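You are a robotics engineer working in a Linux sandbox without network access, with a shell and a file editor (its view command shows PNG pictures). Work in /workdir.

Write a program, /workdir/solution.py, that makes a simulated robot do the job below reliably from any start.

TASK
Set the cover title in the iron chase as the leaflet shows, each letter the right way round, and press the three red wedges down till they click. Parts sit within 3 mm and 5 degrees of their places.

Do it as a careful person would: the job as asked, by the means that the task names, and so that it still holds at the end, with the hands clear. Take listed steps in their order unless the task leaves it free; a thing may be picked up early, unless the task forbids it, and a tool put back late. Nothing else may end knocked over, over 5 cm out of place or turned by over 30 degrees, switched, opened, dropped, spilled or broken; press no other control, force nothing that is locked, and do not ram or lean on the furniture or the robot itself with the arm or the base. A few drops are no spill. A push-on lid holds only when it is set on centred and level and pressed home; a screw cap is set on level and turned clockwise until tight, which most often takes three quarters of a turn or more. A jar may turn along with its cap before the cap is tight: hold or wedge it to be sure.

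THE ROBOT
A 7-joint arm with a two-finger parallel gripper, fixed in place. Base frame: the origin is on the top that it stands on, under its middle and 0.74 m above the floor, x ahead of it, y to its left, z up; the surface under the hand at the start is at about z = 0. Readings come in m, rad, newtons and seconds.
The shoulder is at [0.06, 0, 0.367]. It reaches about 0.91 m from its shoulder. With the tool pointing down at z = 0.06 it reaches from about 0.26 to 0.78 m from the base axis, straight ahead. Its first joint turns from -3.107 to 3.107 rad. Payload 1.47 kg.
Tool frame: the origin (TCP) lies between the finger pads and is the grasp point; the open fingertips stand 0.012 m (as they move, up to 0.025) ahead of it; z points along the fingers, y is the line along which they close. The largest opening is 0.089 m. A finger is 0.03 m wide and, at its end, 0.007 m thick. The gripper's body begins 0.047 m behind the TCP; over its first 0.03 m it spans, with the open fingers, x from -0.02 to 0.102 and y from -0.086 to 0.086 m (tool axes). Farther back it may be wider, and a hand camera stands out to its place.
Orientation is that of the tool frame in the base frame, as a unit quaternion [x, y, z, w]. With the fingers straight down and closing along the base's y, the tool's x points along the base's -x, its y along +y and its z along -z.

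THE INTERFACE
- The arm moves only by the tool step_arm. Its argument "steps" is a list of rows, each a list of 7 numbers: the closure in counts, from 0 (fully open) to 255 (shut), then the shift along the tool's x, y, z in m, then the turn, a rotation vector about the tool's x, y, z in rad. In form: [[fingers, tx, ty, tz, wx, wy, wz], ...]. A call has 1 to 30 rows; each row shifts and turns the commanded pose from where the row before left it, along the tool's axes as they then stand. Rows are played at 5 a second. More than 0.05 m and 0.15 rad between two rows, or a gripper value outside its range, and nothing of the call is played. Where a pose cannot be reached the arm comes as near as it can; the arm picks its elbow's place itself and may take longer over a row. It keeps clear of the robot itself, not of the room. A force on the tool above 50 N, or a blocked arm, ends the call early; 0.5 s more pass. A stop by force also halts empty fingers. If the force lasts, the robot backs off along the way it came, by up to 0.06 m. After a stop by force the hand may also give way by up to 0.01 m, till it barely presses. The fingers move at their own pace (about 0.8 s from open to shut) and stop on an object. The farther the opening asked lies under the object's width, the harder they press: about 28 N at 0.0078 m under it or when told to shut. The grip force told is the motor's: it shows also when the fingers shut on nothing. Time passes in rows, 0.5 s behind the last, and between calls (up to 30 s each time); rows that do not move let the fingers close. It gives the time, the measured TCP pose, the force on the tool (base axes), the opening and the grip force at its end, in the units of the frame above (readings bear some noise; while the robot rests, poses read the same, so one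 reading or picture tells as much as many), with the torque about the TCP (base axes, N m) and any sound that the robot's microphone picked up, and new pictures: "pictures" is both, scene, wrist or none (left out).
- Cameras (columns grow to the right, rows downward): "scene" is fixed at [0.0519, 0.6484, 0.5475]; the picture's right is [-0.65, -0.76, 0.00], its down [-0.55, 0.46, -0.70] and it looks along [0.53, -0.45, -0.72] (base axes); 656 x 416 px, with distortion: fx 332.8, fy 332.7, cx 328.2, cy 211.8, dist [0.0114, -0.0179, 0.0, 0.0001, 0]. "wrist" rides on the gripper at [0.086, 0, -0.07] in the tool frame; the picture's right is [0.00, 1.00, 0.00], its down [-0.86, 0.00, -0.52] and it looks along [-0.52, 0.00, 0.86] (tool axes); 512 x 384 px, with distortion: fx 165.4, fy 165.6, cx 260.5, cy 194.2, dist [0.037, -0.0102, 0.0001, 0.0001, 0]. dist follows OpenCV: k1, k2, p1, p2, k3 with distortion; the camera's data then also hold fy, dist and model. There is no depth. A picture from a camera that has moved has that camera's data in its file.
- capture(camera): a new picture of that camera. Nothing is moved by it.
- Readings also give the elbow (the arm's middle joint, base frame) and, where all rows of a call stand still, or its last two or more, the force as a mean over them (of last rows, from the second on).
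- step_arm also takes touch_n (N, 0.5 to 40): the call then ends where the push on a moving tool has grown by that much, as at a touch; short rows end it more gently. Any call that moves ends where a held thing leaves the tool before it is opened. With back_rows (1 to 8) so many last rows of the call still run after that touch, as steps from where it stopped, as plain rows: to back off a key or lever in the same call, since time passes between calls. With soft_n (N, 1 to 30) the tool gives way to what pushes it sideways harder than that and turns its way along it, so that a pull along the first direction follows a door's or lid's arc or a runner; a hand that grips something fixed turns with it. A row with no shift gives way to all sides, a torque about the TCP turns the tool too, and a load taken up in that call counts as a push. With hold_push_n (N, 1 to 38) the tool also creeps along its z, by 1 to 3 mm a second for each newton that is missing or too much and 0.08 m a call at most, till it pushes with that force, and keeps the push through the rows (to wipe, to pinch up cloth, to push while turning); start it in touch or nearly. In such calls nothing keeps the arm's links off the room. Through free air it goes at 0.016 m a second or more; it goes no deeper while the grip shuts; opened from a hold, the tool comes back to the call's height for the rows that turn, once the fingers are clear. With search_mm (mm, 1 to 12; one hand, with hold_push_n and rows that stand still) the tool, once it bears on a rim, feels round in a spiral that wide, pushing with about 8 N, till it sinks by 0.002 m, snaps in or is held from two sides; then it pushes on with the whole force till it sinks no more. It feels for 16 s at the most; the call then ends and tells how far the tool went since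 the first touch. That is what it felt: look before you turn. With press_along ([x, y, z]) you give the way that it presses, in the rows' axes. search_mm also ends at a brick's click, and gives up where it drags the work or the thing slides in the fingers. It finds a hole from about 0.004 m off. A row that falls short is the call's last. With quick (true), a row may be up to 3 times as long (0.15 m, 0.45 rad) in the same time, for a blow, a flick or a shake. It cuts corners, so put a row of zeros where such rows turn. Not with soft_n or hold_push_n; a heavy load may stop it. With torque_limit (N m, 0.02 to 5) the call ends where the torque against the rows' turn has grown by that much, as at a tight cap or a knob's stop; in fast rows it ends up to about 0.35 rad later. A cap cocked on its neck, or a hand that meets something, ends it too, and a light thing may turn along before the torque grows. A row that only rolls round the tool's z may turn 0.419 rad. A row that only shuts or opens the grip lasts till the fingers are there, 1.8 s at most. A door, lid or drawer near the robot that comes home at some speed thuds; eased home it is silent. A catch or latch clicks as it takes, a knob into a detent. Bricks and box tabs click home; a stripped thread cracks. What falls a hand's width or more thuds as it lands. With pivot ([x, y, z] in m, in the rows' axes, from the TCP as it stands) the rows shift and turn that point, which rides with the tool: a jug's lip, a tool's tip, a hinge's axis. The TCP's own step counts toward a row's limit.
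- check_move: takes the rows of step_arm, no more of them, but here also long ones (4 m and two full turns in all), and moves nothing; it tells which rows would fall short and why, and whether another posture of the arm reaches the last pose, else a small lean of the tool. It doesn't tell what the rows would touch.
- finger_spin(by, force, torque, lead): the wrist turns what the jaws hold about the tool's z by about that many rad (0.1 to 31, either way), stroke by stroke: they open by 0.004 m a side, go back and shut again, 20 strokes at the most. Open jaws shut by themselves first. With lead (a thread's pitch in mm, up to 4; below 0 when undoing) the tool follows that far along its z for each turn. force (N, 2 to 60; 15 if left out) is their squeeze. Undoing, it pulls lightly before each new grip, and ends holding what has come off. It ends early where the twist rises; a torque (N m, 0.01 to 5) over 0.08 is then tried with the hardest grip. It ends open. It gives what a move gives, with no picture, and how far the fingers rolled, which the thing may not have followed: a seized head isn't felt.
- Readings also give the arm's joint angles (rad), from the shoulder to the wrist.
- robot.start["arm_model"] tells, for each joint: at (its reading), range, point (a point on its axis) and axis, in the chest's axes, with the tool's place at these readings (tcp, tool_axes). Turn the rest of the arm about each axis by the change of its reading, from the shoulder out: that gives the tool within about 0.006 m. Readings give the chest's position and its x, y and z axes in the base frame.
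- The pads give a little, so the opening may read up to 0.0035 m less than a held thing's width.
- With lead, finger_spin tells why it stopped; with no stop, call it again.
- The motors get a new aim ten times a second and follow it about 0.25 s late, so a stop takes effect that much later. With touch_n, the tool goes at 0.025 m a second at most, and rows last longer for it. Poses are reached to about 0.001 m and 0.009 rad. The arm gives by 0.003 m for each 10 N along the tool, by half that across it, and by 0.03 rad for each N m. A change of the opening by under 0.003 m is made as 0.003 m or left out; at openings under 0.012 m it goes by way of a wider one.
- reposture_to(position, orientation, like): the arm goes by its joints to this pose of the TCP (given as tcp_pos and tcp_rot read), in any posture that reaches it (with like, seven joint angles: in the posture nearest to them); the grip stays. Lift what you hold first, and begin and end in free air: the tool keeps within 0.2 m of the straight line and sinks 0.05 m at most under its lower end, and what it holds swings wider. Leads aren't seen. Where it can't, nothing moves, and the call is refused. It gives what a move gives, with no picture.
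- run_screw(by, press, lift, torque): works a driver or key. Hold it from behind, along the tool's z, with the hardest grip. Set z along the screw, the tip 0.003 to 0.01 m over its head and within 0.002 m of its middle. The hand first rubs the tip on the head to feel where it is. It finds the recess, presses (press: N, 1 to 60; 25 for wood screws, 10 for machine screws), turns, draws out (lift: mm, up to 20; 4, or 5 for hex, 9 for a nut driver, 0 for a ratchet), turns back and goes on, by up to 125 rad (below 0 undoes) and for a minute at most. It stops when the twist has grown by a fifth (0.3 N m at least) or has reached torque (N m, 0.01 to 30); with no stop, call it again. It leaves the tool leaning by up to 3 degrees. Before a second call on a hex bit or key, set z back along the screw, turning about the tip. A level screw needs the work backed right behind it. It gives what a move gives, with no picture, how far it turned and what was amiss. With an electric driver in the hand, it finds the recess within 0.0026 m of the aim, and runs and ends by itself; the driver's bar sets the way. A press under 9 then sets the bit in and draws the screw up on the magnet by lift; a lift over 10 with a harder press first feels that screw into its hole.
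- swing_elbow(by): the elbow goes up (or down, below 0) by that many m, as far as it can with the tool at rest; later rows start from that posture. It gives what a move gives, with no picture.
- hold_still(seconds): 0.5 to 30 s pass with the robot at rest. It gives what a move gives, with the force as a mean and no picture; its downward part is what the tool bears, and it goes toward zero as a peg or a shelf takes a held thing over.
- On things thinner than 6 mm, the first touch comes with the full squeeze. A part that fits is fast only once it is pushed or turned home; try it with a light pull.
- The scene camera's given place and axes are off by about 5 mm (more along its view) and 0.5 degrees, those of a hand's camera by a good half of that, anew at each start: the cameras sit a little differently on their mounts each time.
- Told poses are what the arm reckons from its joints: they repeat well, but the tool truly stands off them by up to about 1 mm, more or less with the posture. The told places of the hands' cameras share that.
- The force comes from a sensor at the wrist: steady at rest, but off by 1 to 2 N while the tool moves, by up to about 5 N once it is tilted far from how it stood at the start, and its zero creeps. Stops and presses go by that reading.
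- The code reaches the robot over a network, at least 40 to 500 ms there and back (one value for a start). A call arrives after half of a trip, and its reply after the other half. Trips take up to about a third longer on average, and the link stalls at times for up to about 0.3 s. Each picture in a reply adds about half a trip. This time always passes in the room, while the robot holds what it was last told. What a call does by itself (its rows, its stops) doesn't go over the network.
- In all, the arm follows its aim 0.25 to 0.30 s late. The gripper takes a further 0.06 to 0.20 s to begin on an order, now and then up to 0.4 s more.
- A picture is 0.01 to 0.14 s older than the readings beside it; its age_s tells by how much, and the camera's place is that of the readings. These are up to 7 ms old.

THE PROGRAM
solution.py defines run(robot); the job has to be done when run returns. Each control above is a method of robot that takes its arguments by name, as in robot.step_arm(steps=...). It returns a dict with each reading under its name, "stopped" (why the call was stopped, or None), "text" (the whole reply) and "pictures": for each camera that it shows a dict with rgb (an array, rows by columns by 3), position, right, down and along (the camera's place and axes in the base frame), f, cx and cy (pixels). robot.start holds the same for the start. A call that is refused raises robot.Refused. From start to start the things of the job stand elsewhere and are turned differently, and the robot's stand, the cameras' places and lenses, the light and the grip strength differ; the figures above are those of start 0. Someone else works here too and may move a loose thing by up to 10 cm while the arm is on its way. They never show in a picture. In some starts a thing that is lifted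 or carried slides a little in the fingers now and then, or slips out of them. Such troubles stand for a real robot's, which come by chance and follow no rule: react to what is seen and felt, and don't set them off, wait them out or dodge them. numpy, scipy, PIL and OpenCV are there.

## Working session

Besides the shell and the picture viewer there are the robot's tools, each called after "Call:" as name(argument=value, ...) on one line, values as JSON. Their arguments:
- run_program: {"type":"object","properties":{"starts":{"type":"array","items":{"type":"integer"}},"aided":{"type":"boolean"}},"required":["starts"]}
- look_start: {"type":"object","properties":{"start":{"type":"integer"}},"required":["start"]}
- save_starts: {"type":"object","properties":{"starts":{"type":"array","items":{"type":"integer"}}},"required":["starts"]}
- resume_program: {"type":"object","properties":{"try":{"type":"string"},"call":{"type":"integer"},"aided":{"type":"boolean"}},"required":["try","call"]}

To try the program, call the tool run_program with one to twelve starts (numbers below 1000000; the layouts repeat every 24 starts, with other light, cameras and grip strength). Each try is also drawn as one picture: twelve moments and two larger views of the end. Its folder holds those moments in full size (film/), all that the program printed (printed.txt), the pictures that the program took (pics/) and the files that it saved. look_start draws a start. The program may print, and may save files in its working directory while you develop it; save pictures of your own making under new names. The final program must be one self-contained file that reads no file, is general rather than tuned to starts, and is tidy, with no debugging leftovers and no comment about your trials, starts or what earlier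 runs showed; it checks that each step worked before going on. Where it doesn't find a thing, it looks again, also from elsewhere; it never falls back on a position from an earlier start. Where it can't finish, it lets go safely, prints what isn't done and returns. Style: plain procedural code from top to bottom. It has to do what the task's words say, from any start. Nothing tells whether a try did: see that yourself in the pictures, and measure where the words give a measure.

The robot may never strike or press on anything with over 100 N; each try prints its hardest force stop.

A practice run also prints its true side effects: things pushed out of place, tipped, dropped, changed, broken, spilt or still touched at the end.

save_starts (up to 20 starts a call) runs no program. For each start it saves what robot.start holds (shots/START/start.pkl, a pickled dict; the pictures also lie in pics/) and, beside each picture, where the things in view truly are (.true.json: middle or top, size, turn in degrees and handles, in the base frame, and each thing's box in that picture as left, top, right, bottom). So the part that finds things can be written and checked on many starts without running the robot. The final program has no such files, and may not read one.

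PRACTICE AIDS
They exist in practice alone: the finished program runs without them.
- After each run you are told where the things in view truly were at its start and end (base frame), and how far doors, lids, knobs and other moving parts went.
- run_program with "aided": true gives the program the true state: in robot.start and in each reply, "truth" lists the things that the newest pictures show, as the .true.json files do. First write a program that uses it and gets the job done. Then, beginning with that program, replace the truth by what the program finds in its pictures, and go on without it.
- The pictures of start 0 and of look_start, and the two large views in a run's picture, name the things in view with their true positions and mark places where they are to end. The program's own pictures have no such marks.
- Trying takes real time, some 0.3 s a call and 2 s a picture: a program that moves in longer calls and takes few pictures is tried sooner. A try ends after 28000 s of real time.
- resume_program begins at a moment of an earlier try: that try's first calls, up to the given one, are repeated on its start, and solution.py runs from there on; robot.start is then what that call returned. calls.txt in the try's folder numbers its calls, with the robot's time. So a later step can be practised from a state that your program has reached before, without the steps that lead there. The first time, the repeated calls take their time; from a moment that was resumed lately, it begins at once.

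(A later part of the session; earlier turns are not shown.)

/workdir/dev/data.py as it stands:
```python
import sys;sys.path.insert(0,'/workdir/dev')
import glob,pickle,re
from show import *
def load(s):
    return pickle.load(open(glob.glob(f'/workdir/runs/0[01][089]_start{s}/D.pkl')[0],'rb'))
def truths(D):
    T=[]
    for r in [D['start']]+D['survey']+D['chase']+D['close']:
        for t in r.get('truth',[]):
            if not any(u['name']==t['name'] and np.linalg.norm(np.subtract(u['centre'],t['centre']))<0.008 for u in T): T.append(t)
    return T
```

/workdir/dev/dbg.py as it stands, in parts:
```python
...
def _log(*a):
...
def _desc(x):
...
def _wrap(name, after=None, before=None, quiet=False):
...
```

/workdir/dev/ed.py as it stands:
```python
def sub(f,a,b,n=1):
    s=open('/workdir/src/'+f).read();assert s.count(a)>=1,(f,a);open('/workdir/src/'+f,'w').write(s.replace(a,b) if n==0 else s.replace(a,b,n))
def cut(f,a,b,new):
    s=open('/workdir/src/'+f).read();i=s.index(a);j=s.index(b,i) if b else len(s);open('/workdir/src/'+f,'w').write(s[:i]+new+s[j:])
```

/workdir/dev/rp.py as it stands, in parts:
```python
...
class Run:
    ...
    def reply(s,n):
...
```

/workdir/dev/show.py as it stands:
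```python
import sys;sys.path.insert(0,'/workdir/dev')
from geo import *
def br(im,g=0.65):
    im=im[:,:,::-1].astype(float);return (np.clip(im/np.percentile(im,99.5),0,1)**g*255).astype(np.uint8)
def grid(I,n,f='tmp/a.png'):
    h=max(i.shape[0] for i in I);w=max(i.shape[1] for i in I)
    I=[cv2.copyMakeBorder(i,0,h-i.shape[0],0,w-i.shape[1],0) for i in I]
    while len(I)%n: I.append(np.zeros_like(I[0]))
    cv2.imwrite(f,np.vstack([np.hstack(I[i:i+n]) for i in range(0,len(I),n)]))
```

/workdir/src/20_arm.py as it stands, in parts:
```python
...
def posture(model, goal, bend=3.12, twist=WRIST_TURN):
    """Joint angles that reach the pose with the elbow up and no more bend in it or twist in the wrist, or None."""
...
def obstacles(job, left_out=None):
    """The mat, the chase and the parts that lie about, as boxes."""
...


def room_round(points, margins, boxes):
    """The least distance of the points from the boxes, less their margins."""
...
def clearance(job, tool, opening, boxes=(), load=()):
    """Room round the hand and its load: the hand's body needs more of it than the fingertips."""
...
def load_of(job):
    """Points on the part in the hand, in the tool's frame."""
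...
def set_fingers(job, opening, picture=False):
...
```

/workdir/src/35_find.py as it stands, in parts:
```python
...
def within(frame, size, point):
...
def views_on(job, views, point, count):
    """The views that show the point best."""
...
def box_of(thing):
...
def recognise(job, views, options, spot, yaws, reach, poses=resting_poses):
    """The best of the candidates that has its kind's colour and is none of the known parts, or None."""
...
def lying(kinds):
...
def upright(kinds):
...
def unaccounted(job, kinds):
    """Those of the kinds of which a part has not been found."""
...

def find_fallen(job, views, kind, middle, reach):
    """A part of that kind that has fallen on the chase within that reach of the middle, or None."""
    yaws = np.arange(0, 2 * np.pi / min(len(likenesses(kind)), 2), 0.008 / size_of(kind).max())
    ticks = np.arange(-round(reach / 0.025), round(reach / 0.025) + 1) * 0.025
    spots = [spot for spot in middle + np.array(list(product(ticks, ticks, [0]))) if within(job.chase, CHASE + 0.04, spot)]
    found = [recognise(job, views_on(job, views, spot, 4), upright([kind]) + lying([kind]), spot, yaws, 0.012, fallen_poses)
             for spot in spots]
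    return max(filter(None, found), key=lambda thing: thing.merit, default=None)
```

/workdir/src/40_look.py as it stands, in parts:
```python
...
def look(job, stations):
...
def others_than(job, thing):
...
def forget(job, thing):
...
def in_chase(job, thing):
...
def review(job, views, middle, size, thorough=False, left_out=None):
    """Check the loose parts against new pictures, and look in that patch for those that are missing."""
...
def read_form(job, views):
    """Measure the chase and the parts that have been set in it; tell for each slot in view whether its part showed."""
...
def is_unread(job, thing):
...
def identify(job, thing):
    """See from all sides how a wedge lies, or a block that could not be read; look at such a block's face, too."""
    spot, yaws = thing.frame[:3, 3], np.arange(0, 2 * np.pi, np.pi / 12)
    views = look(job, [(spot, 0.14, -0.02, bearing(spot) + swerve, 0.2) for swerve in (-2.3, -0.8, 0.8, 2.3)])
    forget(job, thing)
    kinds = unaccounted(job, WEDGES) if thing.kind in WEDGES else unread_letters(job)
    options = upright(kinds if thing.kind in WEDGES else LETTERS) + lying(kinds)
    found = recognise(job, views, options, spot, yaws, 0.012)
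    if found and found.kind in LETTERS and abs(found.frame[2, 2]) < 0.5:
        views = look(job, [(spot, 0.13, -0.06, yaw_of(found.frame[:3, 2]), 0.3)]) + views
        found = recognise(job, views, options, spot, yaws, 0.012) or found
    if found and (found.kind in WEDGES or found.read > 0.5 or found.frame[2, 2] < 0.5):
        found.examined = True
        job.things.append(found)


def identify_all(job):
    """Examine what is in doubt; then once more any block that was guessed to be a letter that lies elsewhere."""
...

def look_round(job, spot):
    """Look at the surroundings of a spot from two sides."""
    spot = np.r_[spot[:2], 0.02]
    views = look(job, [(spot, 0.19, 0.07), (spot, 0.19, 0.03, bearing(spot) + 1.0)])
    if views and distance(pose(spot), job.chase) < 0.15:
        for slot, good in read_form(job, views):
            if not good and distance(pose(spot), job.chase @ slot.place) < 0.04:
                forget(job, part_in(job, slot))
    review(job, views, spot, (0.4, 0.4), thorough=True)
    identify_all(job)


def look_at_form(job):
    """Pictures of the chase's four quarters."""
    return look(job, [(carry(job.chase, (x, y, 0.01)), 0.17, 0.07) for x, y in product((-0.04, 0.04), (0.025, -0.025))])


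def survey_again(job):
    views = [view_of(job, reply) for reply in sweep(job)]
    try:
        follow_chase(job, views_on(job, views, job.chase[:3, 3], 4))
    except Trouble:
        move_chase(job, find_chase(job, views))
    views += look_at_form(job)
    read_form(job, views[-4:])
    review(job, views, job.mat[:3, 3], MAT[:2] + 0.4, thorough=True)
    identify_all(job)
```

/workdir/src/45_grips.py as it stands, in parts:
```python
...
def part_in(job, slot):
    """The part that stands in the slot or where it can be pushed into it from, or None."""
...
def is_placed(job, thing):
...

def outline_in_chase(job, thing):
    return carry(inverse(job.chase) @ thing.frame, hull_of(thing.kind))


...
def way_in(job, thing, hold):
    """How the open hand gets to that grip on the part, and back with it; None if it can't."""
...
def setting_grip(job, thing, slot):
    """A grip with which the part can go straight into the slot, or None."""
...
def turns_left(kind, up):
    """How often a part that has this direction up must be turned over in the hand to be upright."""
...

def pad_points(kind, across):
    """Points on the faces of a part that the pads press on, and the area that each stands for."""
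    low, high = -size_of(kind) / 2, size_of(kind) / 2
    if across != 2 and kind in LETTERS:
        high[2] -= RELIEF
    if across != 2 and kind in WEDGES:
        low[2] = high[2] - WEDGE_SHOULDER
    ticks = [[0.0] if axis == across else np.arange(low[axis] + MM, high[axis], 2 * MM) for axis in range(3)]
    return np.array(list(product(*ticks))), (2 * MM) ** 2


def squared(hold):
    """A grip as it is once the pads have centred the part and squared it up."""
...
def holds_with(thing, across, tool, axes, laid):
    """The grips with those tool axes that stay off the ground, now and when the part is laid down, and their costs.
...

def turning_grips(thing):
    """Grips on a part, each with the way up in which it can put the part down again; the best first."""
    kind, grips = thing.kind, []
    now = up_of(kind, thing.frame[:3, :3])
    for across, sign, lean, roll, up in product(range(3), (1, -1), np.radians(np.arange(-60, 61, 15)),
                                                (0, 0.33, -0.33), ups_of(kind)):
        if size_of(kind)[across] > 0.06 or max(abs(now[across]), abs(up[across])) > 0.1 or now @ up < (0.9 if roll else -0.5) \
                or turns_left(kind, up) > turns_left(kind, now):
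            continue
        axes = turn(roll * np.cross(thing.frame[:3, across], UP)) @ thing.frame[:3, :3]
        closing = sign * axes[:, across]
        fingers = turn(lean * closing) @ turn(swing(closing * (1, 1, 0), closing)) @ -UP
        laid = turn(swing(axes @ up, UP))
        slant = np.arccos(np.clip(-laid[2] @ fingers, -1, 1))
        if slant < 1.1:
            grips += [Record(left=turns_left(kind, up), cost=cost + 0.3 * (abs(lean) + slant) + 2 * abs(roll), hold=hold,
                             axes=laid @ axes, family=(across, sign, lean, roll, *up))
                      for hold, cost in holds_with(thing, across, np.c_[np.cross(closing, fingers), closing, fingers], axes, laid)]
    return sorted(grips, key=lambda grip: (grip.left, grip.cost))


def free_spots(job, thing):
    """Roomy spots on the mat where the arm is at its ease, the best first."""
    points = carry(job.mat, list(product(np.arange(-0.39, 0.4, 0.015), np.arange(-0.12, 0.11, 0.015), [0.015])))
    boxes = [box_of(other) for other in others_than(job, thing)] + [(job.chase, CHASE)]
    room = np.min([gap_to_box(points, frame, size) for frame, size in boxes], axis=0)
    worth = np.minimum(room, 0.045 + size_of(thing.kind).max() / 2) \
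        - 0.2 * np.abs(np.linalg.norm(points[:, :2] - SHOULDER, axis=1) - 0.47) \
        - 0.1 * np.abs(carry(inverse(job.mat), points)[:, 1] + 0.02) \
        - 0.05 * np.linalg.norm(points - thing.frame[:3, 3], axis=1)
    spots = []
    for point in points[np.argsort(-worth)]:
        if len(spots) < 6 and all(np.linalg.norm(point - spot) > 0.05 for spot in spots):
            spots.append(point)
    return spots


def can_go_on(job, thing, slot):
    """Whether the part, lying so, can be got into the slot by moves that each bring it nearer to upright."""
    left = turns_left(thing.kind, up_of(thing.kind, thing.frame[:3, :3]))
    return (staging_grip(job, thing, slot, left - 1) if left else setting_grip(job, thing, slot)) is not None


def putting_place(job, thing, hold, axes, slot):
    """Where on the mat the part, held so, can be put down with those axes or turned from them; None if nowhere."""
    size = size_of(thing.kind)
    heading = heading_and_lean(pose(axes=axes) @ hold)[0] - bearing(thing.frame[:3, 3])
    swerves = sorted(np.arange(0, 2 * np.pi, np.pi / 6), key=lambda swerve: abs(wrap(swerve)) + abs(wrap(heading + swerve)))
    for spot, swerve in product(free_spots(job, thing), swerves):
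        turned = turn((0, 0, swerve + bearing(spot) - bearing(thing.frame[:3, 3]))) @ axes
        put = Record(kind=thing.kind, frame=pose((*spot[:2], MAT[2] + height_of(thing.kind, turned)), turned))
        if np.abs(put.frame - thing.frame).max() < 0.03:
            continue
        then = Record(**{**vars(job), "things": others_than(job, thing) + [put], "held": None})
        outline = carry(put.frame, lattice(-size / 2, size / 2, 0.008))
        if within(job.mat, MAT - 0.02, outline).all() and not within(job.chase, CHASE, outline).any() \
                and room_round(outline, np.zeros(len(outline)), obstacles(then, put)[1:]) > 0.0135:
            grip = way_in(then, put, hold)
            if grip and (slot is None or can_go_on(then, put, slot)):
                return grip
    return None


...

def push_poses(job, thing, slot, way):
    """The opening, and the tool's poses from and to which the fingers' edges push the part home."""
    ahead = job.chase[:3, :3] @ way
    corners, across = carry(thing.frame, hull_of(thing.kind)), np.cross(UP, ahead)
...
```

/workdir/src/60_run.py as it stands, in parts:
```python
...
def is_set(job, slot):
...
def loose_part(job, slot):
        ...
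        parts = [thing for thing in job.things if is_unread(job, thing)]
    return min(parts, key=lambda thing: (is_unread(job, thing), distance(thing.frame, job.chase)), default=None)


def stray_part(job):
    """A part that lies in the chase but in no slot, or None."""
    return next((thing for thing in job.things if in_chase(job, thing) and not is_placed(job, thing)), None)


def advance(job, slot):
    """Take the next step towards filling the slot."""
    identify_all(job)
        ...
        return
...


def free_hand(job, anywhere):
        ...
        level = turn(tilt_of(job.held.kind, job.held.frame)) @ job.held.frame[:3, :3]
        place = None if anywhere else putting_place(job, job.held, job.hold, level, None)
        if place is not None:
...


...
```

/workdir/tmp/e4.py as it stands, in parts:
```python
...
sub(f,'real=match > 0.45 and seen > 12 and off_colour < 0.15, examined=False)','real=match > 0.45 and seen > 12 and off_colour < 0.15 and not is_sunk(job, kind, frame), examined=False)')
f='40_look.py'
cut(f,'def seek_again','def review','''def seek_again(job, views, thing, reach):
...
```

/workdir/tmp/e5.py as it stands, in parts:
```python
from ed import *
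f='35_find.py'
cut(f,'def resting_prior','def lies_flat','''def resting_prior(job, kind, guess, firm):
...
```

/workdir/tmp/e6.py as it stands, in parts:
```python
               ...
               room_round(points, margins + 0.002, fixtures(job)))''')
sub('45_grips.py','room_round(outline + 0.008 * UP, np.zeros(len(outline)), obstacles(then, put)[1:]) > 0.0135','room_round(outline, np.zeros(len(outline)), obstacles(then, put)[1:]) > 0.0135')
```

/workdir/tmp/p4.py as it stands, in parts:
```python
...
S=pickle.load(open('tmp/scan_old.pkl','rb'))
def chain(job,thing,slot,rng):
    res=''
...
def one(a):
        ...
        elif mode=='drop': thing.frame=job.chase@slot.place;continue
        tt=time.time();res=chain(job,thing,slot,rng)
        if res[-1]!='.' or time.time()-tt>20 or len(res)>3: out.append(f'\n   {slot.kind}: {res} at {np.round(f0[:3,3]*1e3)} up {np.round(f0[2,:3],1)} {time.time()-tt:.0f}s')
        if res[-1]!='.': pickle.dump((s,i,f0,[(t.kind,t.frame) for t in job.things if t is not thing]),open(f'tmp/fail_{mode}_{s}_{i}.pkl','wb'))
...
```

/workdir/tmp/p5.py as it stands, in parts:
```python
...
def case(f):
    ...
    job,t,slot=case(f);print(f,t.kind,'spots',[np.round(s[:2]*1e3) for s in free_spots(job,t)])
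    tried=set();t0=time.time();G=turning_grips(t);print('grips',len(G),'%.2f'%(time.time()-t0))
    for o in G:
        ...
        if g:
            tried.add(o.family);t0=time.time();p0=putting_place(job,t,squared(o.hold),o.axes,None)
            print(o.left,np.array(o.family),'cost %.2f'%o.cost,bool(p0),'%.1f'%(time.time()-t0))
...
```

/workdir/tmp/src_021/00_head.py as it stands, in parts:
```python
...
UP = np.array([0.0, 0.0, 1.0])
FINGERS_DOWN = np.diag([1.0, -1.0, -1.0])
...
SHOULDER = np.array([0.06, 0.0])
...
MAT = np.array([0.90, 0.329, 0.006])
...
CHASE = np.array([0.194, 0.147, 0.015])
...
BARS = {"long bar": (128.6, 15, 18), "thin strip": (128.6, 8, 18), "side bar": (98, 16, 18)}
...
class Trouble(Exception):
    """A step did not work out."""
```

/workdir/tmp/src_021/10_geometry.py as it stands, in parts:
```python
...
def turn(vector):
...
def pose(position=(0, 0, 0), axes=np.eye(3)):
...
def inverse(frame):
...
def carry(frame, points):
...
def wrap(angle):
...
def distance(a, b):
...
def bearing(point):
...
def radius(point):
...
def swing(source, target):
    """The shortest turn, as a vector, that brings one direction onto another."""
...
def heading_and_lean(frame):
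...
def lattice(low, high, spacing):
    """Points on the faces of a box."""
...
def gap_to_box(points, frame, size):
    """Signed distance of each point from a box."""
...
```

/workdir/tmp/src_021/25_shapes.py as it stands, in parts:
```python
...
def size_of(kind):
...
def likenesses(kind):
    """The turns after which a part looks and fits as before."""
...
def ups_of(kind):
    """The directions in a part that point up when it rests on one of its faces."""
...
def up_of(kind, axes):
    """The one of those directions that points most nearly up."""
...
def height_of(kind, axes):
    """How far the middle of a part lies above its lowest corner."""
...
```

```bash
cd /workdir && export OMP_NUM_THREADS=1 OPENBLAS_NUM_THREADS=1 && PYTHONPATH=dev python - <<'E'
from ed import *
sub('45_grips.py','''def turning_grips(thing):
    """Grips on a part, each with the way up in which it can put the part down again; the best first."""''','''def turning_grips(thing, most_left):
    """Grips on a part, each with the way up in which it can put the part down again; the best first."""''')
sub('45_grips.py','or turns_left(kind, up) > turns_left(kind, now):','or turns_left(kind, up) > min(turns_left(kind, now), most_left):')
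cut('45_grips.py','def putting_place','def push_poses','''def putting_place(job, thing, hold, axes, suits=lambda then, put: True):
    """A suitable place on the mat where the part, held so, can be put down with those axes or turned from them."""
    size = size_of(thing.kind)
    heading = heading_and_lean(pose(axes=axes) @ hold)[0] - bearing(thing.frame[:3, 3])
    swerves = sorted(np.arange(0, 2 * np.pi, np.pi / 6), key=lambda swerve: abs(wrap(swerve)) + abs(wrap(heading + swerve)))
    for spot, swerve in product(free_spots(job, thing), swerves):
        turned = turn((0, 0, swerve + bearing(spot) - bearing(thing.frame[:3, 3]))) @ axes
        put = Record(kind=thing.kind, frame=pose((*spot[:2], MAT[2] + height_of(thing.kind, turned)), turned))
        then = Record(**{**vars(job), "things": others_than(job, thing) + [put], "held": None})
        outline = carry(put.frame, lattice(-size / 2, size / 2, 0.008))
        if within(job.mat, MAT - 0.02, outline).all() and not within(job.chase, CHASE, outline).any() \\
                and room_round(outline, np.zeros(len(outline)), obstacles(then, put)[1:]) > 0.0135:
            grip = way_in(then, put, hold)
            if grip and suits(then, put):
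                return grip
    return None


def staging_grip(job, thing, slot, most_left=2):
    """A grip with which the part can be put down at a handier place, upright if it can be, or None."""
    tried, dead_ends = set(), [thing.frame]

    def suits(then, put):
        if any(np.abs(put.frame - frame).max() < 0.03 for frame in dead_ends):
            return False
        dead_ends.append(put.frame)
        return slot is None or can_go_on(then, put, slot)

    for option in turning_grips(thing, most_left):
        grip = option.family not in tried and way_in(job, thing, option.hold)
        if grip:
            tried.add(option.family)
            grip.put = putting_place(job, thing, squared(option.hold), option.axes, suits)
            if grip.put:
                return grip
    return None


''')
sub('60_run.py','putting_place(job, job.held, job.hold, level, None)','putting_place(job, job.held, job.hold, level)')
sub('60_run.py','''key=lambda thing: (is_unread(job, thing), distance(thing.frame, job.chase)), default=None)''','''default=None, key=lambda thing: (is_unread(job, thing), turns_to_go(thing), distance(thing.frame, job.chase)))''')
sub('45_grips.py','''def pad_points(''','''def turns_to_go(thing):
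    return turns_left(thing.kind, up_of(thing.kind, thing.frame[:3, :3]))


def pad_points(''')
sub('45_grips.py','''    left = turns_left(thing.kind, up_of(thing.kind, thing.frame[:3, :3]))
    return (staging''','''    left = turns_to_go(thing)
    return (staging''')
E
sed -i 's/turning_grips(t)/turning_grips(t,2)/; s/o.axes,None)/o.axes)/' tmp/p5.py
python - <<'E'
s=open('/workdir/tmp/p4.py').read()
s=s.replace("tt=time.time();res=chain(job,thing,slot,rng)","""tt=time.time();signal.alarm(LIM)
        try: res=chain(job,thing,slot,rng)
        except TimeoutError: res='TIME'
        signal.alarm(0)""").replace("def chain","""import signal
LIM=40
def _h(*a): raise TimeoutError
signal.signal(signal.SIGALRM,_h)
def chain""").replace("if res[-1]!='.' or time.time()-tt>20 or len(res)>3:","if res[-1]!='.' or len(res)>4:")
open('/workdir/tmp/p4.py','w').write(s)
E
rm -f tmp/fail_*; time timeout 570 python tmp/p4.py drop 24 26 28 30 32 34 36 38 40 42 44 46
```

```text
layout 0 n 9 80s 
   long bar: TIME at [287.  40.  14.] up [0. 1. 0.] 40s
layout 2 n 12 97s 
   N: TIME at [419.  80.  16.] up [-1.  0.  0.] 40s
   G: TIME at [229. 323.  18.] up [ 0.  0. -1.] 40s
layout 4 n 6 5s 
layout 6 n 12 34s 
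layout 8 n 12 7s 
layout 10 n 11 11s 
layout 12 n 14 10s 
layout 14 n 9 6s 
layout 16 n 10 8s 
layout 18 n 11 27s 
   short wedge: X at [ 251. -290.   16.] up [ 0.  0. -1.] 13s
layout 20 n 10 45s 
   long bar: TIME at [322.  87.  14.] up [0. 1. 0.] 40s
layout 22 n 9 20s 
   short wedge: X at [404. -26.  16.] up [ 0.  0. -1.] 10s
real	2m58.000s
user	5m48.162s
sys	0m0.111s
```

```bash
cd /workdir && export OMP_NUM_THREADS=1 OPENBLAS_NUM_THREADS=1 && cat > tmp/p6.py <<'E'
import sys;sys.path.insert(0,'tmp')
from p5 import *
import env
for f in sys.argv[1:]:
    job,t,slot=case(f);sp=free_spots(job,t)
    boxes=[box_of(o) for o in others_than(job,t)]+[(job.chase,CHASE)]
    print(f,t.kind,'spots',[(int(s[0]*1e3),int(s[1]*1e3),int(min(gap_to_box(s[None],*b)[0] for b in boxes)*1e3)) for s in sp])
    # for each resting face: how many (spot,yaw) allow each kind of leaning grip
    for up in ups_of(t.kind):
        if up@[1,1,1]<0 and t.kind in BARS: continue
        axes0=turn(swing(up,UP)) if up[2]>-0.99 else turn((np.pi,0,0))
        cnt=Counter();n=0
        for s in sp:
            for yaw in np.arange(0,6.28,np.pi/4):
                ax=turn((0,0,yaw))@axes0;put=Record(kind=t.kind,frame=pose((*s[:2],MAT[2]+height_of(t.kind,ax)),ax));then=Record(**{**vars(job),'things':others_than(job,t)+[put]})
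                size=size_of(t.kind);o=carry(put.frame,lattice(-size/2,size/2,.008))
                if room_round(o,np.zeros(len(o)),obstacles(then,put)[1:])<0.0135: continue
                n+=1;L=turns_to_go(put)
                if L==0: cnt['set']+=setting_grip(then,put,slot) is not None;continue
                seen=set()
                for g in turning_grips(put,L-1):
                    key=int(round(np.degrees(abs(g.family[2]))))
                    if key not in seen and way_in(then,put,g.hold): seen.add(key);cnt[key]+=1
        print('  up',up,'left',turns_left(t.kind,up),'places',n,dict(cnt))
E
(python tmp/p6.py tmp/fail_drop_26_1.pkl tmp/fail_drop_42_1*.pkl > tmp/o1 &  python tmp/p6.py tmp/fail_drop_24_0.pkl tmp/fail_drop_44_*.pkl > tmp/o2; wait); cat tmp/o1 tmp/o2; python tmp/p5.py tmp/fail_drop_26_*
```

```text
tmp/fail_drop_26_1.pkl N spots [(285, 415, 52), (418, 337, 63), (417, 277, 51), (413, 67, 64), (416, 217, 51), (411, 7, 79)]
  up [-1.  0.  0.] left 1 places 48 {30: 21}
  up [ 0. -1.  0.] left 1 places 48 {30: 23}
  up [ 0.  0. -1.] left 2 places 48 {30: 46, 45: 2}
  up [0. 0. 1.] left 0 places 48 {'set': 48}
  up [0. 1. 0.] left 1 places 48 {30: 23}
  up [1. 0. 0.] left 1 places 48 {30: 21}
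tmp/fail_drop_42_17.pkl short wedge spots [(513, 102, 110), (524, 49, 122), (524, -13, 79), (503, 155, 59), (225, -352, 71), (471, 60, 91)]
  up [-0.97  0.    0.23] left 1 places 48 {15: 42, 30: 34}
  up [ 0.   -0.97  0.26] left 1 places 48 {15: 42, 30: 34}
  up [ 0.  0. -1.] left 2 places 48 {}
  up [0. 0. 1.] left 0 places 48 {'set': 48}
  up [0.   0.97 0.26] left 1 places 48 {15: 42, 30: 34}
  up [0.97 0.   0.23] left 1 places 48 {15: 42, 30: 35}
tmp/fail_drop_24_0.pkl long bar spots [(276, -35, 106), (336, -35, 86), (231, -5, 116), (396, -35, 81), (321, 369, 52), (426, 249, 57)]
  up [0. 0. 1.] left 0 places 34 {'set': 26}
  up [0. 1. 0.] left 2 places 32 {30: 32}
  up [1. 0. 0.] left 1 places 48 {30: 48, 60: 40, 45: 48}
tmp/fail_drop_44_0.pkl long bar spots [(229, 80, 112), (304, 110, 82), (409, 125, 72), (214, 20, 111), (364, 95, 57), (349, 440, 53)]
  up [0. 0. 1.] left 0 places 34 {'set': 18}
  up [0. 1. 0.] left 2 places 34 {30: 34}
  up [1. 0. 0.] left 1 places 48 {30: 48, 60: 38, 45: 44}
tmp/fail_drop_26_1.pkl N spots [array([286., 415.]), array([419., 337.]), array([418., 277.]), array([413.,  67.]), array([416., 217.]), array([412.,   7.])]
grips 2600 0.26
1 [ 2.  1.  0.  0. -1.  0.  0.] cost 0.40 True 0.0
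1 [ 2. -1.  0.  0. -1.  0.  0.] cost 0.40 True 0.0
1 [ 1.  1.  0.  0. -1.  0.  0.] cost 0.52 True 0.0
1 [ 1. -1.  0.  0. -1.  0.  0.] cost 0.52 True 0.0
1 [ 2.    1.   -0.26  0.   -1.    0.    0.  ] cost 0.66 True 0.0
1 [ 2.   -1.   -0.26  0.   -1.    0.    0.  ] cost 0.66 True 0.0
1 [ 2.   -1.    0.26  0.   -1.    0.    0.  ] cost 0.66 True 0.0
1 [ 1.    1.    0.26  0.   -1.    0.    0.  ] cost 0.81 True 0.0
Counter({1: 2577, 0: 23})
tmp/fail_drop_26_6.pkl G spots [array([286., 415.]), array([330., 384.]), array([390., 368.]), array([419., 322.]), array([225., 386.]), array([417., 262.])]
grips 3406 0.29
1 [ 0.   -1.   -0.52  0.    0.    1.    0.  ] cost 1.57 False 0.2
2 [ 1. -1.  0.  0.  0.  0. -1.] cost 0.47 True 0.0
2 [ 1.   -1.    0.26  0.    0.    0.   -1.  ] cost 0.68 True 0.0
2 [ 1.   -1.   -0.26  0.    0.    0.   -1.  ] cost 0.73 True 0.0
2 [ 1.   -1.   -0.52  0.    0.    0.   -1.  ] cost 0.90 True 0.0
2 [ 0.    1.    0.    0.33  0.    0.   -1.  ] cost 1.16 True 0.0
2 [ 0.   -1.    0.    0.33  0.    0.   -1.  ] cost 1.16 True 0.0
2 [ 0.  1.  0.  0.  0.  0. -1.] cost 1.35 True 0.0
Counter({2: 3168, 1: 238})
```

```bash
cd /workdir && export OMP_NUM_THREADS=1 OPENBLAS_NUM_THREADS=1 && cat > tmp/p7.py <<'E'
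import sys;sys.path.insert(0,'tmp')
from p5 import *
job,t,slot=case('tmp/fail_drop_26_1.pkl')
G=turning_grips(t,0);print(Counter((g.family[0],g.family[1],round(np.degrees(g.family[2]))) for g in G))
for g in G[:23:3]:
    tool=t.frame@g.hold;laid=pose(axes=g.axes)@g.hold
    print(round(np.degrees(g.family[2])),'x now',tool[:3,0],'tip',carry(tool,(0,0,.0245))*1e3-t.frame[:3,3]*1e3*(1,1,0),'x then',laid[:3,0],'cost %.2f'%g.cost)
# posture map: lean (camera up >0), direction of finger relative to outward, radius
for lean in (60,45,30,-30):
    print('lean',lean)
    for r in (0.25,0.3,0.36,0.42,0.5,0.6,0.68):
        row=''
        for a in np.radians(np.arange(-180,180,15)):
            ax=turn((0,0,a))@turn((0,-np.radians(lean),0))@FINGERS_DOWN
            row+='#' if posture(job.model,pose((.06+r,0,.035),ax)) is not None else '.'
        print('  ',r,row)
E
python tmp/p7.py
```

```text
Counter({(1, -1, -30): 8, (1, 1, 60): 6, (1, -1, -60): 6, (1, -1, -45): 3})
-30 x now [-0.8   0.33 -0.5 ] tip [-4.52  1.87 16.63] x then [-0.46  0.19  0.87] cost 1.74
-45 x now [-0.65  0.27 -0.71] tip [-2.27  0.94 19.73] x then [-0.65  0.27  0.71] cost 2.01
-60 x now [-0.46  0.19 -0.87] tip [-0.03  0.01 25.11] x then [-0.8   0.33  0.5 ] cost 2.11
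60 x now [ 0.46 -0.19  0.87] tip [-2.28  0.94 22.11] x then [ 0.8  -0.33 -0.5 ] cost 2.49
-30 x now [-0.8   0.33 -0.5 ] tip [-6.77  2.8  19.63] x then [-0.46  0.19  0.87] cost 2.97
-45 x now [-0.65  0.27 -0.71] tip [-2.27  0.94 22.73] x then [-0.65  0.27  0.71] cost 3.29
-60 x now [-0.46  0.19 -0.87] tip [-2.28  0.94 25.11] x then [-0.8   0.33  0.5 ] cost 3.44
-30 x now [-0.8   0.33 -0.5 ] tip [-9.02  3.73 19.63] x then [-0.46  0.19  0.87] cost 4.29
lean 60
   0.25 ........................
   0.3 ........................
   0.36 ........................
   0.42 ........................
   0.5 ........................
   0.6 ......###.......###.....
   0.68 .......###.....###......
lean 45
   0.25 ........................
   0.3 ........................
   0.36 ........................
   0.42 ........................
   0.5 .....###.........###....
   0.6 .....#####.....#####....
   0.68 ......######.######.....
lean 30
   0.25 ........................
   0.3 ........................
   0.36 ........................
   0.42 ......##.........##.....
   0.5 ....########.########...
   0.6 ...###################..
   0.68 ......#############.....
lean -30
   0.25 ....#################...
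   0.3 ....#################...
   0.36 ....#################...
   0.42 ...###################..
   0.5 ..#####################.
   0.6 .#########.....#########
   0.68 .######...........######
```

```bash
cd /workdir && export OMP_NUM_THREADS=1 OPENBLAS_NUM_THREADS=1 && PYTHONPATH=dev python - <<'E'
from ed import *
cut('45_grips.py','def free_spots','def can_go_on','''def free_spots(job, thing):
    """Roomy spots on the mat, the best first: where the arm is at its ease, then farther out, where the hand can lean."""
    points = carry(job.mat, list(product(np.arange(-0.42, 0.43, 0.015), np.arange(-0.135, 0.125, 0.015), [0.015])))
    boxes = [box_of(other) for other in others_than(job, thing)] + [(job.chase, CHASE)]
    room = np.min([gap_to_box(points, frame, size) for frame, size in boxes], axis=0)
    room = np.minimum(room, 0.025 - gap_to_box(points, job.mat, MAT + UP))
    worth = np.minimum(room, 0.045 + size_of(thing.kind).max() / 2) \\
        - 0.1 * np.abs(carry(inverse(job.mat), points)[:, 1] + 0.02) \\
        - 0.05 * np.linalg.norm(points - thing.frame[:3, 3], axis=1)
    spots, radii = [], np.linalg.norm(points[:, :2] - SHOULDER, axis=1)
    for count, wanted, weight in ((5, 0.47, 0.2), (10, 0.62, 0.5)):
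        for point in points[np.argsort(weight * np.abs(radii - wanted) - worth)]:
            if len(spots) < count and all(np.linalg.norm(point - spot) > 0.045 for spot in spots):
                spots.append(point)
    return spots


''')
E
cat > tmp/p8.py <<'E'
import sys;sys.path.insert(0,'tmp')
from p5 import *
from p4 import chain,signal
from multiprocessing import Pool
def one(f):
    job,t,slot=case(f);t0=time.time();signal.alarm(100)
    try: r=chain(job,t,slot,np.random.default_rng(0))
    except TimeoutError: r='TIME'
    signal.alarm(0);return '%s %s %s %.0fs maxr %.2f'%(f,t.kind,r,time.time()-t0,max(radius(s) for s in free_spots(job,t)))
with Pool(2) as p:
    for m in p.imap(one,sys.argv[1:]): print(m,flush=True)
E
python tmp/p8.py tmp/fail_drop_*
```

```text
tmp/fail_drop_24_0.pkl long bar 10. 1s maxr 0.66
tmp/fail_drop_26_1.pkl N 10. 2s maxr 0.62
tmp/fail_drop_26_6.pkl G 10. 2s maxr 0.66
tmp/fail_drop_42_17.pkl short wedge X 29s maxr 0.65
tmp/fail_drop_44_0.pkl long bar 10. 2s maxr 0.71
tmp/fail_drop_46_17.pkl short wedge X 23s maxr 0.64
```

```bash
cd /workdir && export OMP_NUM_THREADS=1 OPENBLAS_NUM_THREADS=1 && PYTHONPATH=dev python - <<'E'
from ed import *
cut('45_grips.py','''        slant = np.arccos(np.clip(-laid''','''    return sorted(grips''','''        righting = swing(laid @ fingers, -UP)
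        slant = np.linalg.norm(righting)
        drop = max(0, slant - 1.07)  # what the hand can't lean, the part tips by itself once it is let go
        if drop <= (0 if kind in BARS else 0.28):
            laid = turn(righting * drop / max(slant, 1)) @ laid
            effort = 0.3 * (abs(lean) + slant) + 2 * abs(roll) + 6 * drop
            grips += [Record(left=turns_left(kind, up), cost=cost + effort, hold=hold, axes=laid @ axes,
                             family=(across, sign, lean, roll, *up))
                      for hold, cost in holds_with(thing, across, np.c_[np.cross(closing, fingers), closing, fingers], axes, laid)]
''')
E
python tmp/p8.py tmp/fail_drop_42* tmp/fail_drop_46*; rm tmp/fail_*; time timeout 500 python tmp/p4.py drop | grep -v "^layout.*s $"
```

```text
tmp/fail_drop_42_17.pkl short wedge 210. 3s maxr 0.65
tmp/fail_drop_46_17.pkl short wedge 10. 1s maxr 0.66
real	2m0.492s
user	3m50.340s
sys	0m0.213s
```

```bash
cd /workdir && export OMP_NUM_THREADS=1 OPENBLAS_NUM_THREADS=1 && PYTHONPATH=dev python - <<'E'
from ed import *
cut('35_find.py','def find_fallen',None,'''def scan_chase(job, views, middle, reach):
    """Add the missing parts that have fallen on the chase, within that reach of the middle."""
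    ticks = np.arange(-round(reach / 0.025), round(reach / 0.025) + 1) * 0.025
    spots = [spot for spot in middle + np.array(list(product(ticks, ticks, [0]))) if within(job.chase, CHASE + 0.05, spot)]
    for kind in unaccounted(job, dict.fromkeys(slot.kind for slot in job.slots)):
        yaws = np.arange(0, 2 * np.pi / min(len(likenesses(kind)), 2), 0.008 / size_of(kind).max())
        found = [recognise(job, views_on(job, views, spot, 4), upright([kind]) + lying([kind]), spot, yaws, 0.012, fallen_poses)
                 for spot in spots]
        job.things += sorted(filter(None, found), key=lambda thing: thing.merit)[-1:]
''')
sub('40_look.py','''    found = recognise(job, views, options, spot, yaws, 0.012)
''','''    poses = fallen_poses if in_chase(job, thing) or thing.frame[2, 3] > 0.025 else resting_poses
    found = recognise(job, views, options, spot, yaws, 0.012, poses)
''')
sub('40_look.py','found = recognise(job, views, options, spot, yaws, 0.012) or found','found = recognise(job, views, options, spot, yaws, 0.012, poses) or found')
cut('40_look.py','def look_round','def look_at_form','''def look_round(job, spot):
    """Look at the surroundings of a spot from three sides."""
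    spot = np.r_[spot[:2], 0.02]
    views = look(job, [(spot, 0.19, 0.07)] + [(spot, 0.17, 0.02, bearing(spot) + swerve, 0.1) for swerve in (1.2, -1.2)])
    shown = read_form(job, views) if views and distance(pose(spot), job.chase) < 0.15 else []
    review(job, views, spot, (0.4, 0.4), thorough=True)
    scan_chase(job, views, spot, 0.075)
    identify_all(job)
    for slot, good in shown:
        if not good and distance(pose(spot), job.chase @ slot.place) < 0.04 and stray_part(job) is None:
            forget(job, part_in(job, slot))


''')
sub('40_look.py','''    review(job, views, job.mat[:3, 3], MAT[:2] + 0.4, thorough=True)
''','''    review(job, views, job.mat[:3, 3], MAT[:2] + 0.4, thorough=True)
    scan_chase(job, views, job.chase[:3, 3], 0.125)
''')
cut('60_run.py','def stray_part','def advance','')
sub('45_grips.py','def outline_in_chase','''def stray_part(job):
    """The topmost of the parts that lie on the chase but in no slot, or None."""
    strays = [thing for thing in job.things if in_chase(job, thing) and not is_placed(job, thing)]
    return max(strays, key=lambda thing: thing.frame[2, 3], default=None)


def outline_in_chase''')
E
cat > dev/drop.py <<'E'
# practice only: open the fingers on purpose over chosen places, to exercise the recovery code
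_travel0, _DROPPED, _RNG = travel, set(), [None]
_wrap('scan_chase', quiet=True, before=lambda job, *a: (len(job.things), time.process_time()), after=lambda o, b, job, *a: _log('scan_chase %.0fs found' % (time.process_time() - b[1]), *[_desc(t) for t in job.things[b[0]:]]))
def travel(job, goal, opening=None, picture=False):
    if _RNG[0] is None: _RNG[0] = np.random.default_rng(int(abs(job.robot.start['pictures']['scene']['position'][0]) * 1e6))
    rng = _RNG[0]
    i = next((i for i, s in enumerate(job.slots) if not is_set(job, s)), None) if job.held is not None else None
    if i is not None and i not in _DROPPED and distance(goal, job.chase) < 0.13:
        _DROPPED.add(i)
        if rng.random() < DROP_RATE:
            u = 1.0 if rng.random() < OVER_CHASE else rng.uniform(0, 0.5)
            p = job.aim[:3, 3] * (1 - u) + goal[:3, 3] * u + rng.normal(0, 0.02, 3); p[2] = 0.095
            tilt = rng.uniform(0, 0.4) * np.cross(UP, turn((0, 0, bearing(p)))[:, 0]) + rng.normal(0, 0.15, 3)
            there = pose(p, turn(tilt) @ (goal if u > 0.5 else job.aim)[:3, :3])
            if posture(job.model, there) is not None and clearance(job, there, 0.05, obstacles(job), load_of(job)) > 0.01:
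                _travel0(job, there)
                _log('DROP', _desc(job.held), 'over chase' if u == 1 else '')
                set_fingers(job, job.reply['opening'] + 0.012); set_fingers(job, 0.0)
                raise Trouble('let fall on purpose')
    return _travel0(job, goal, opening, picture)
DROP_RATE, OVER_CHASE = 0.3, 0.4
E
python dev/build.py dbg drop && time python tmp/p4.py real | grep -v "^layout.*s $"
```

```text
2115 lines
real	0m51.914s
user	1m36.555s
sys	0m0.235s
```

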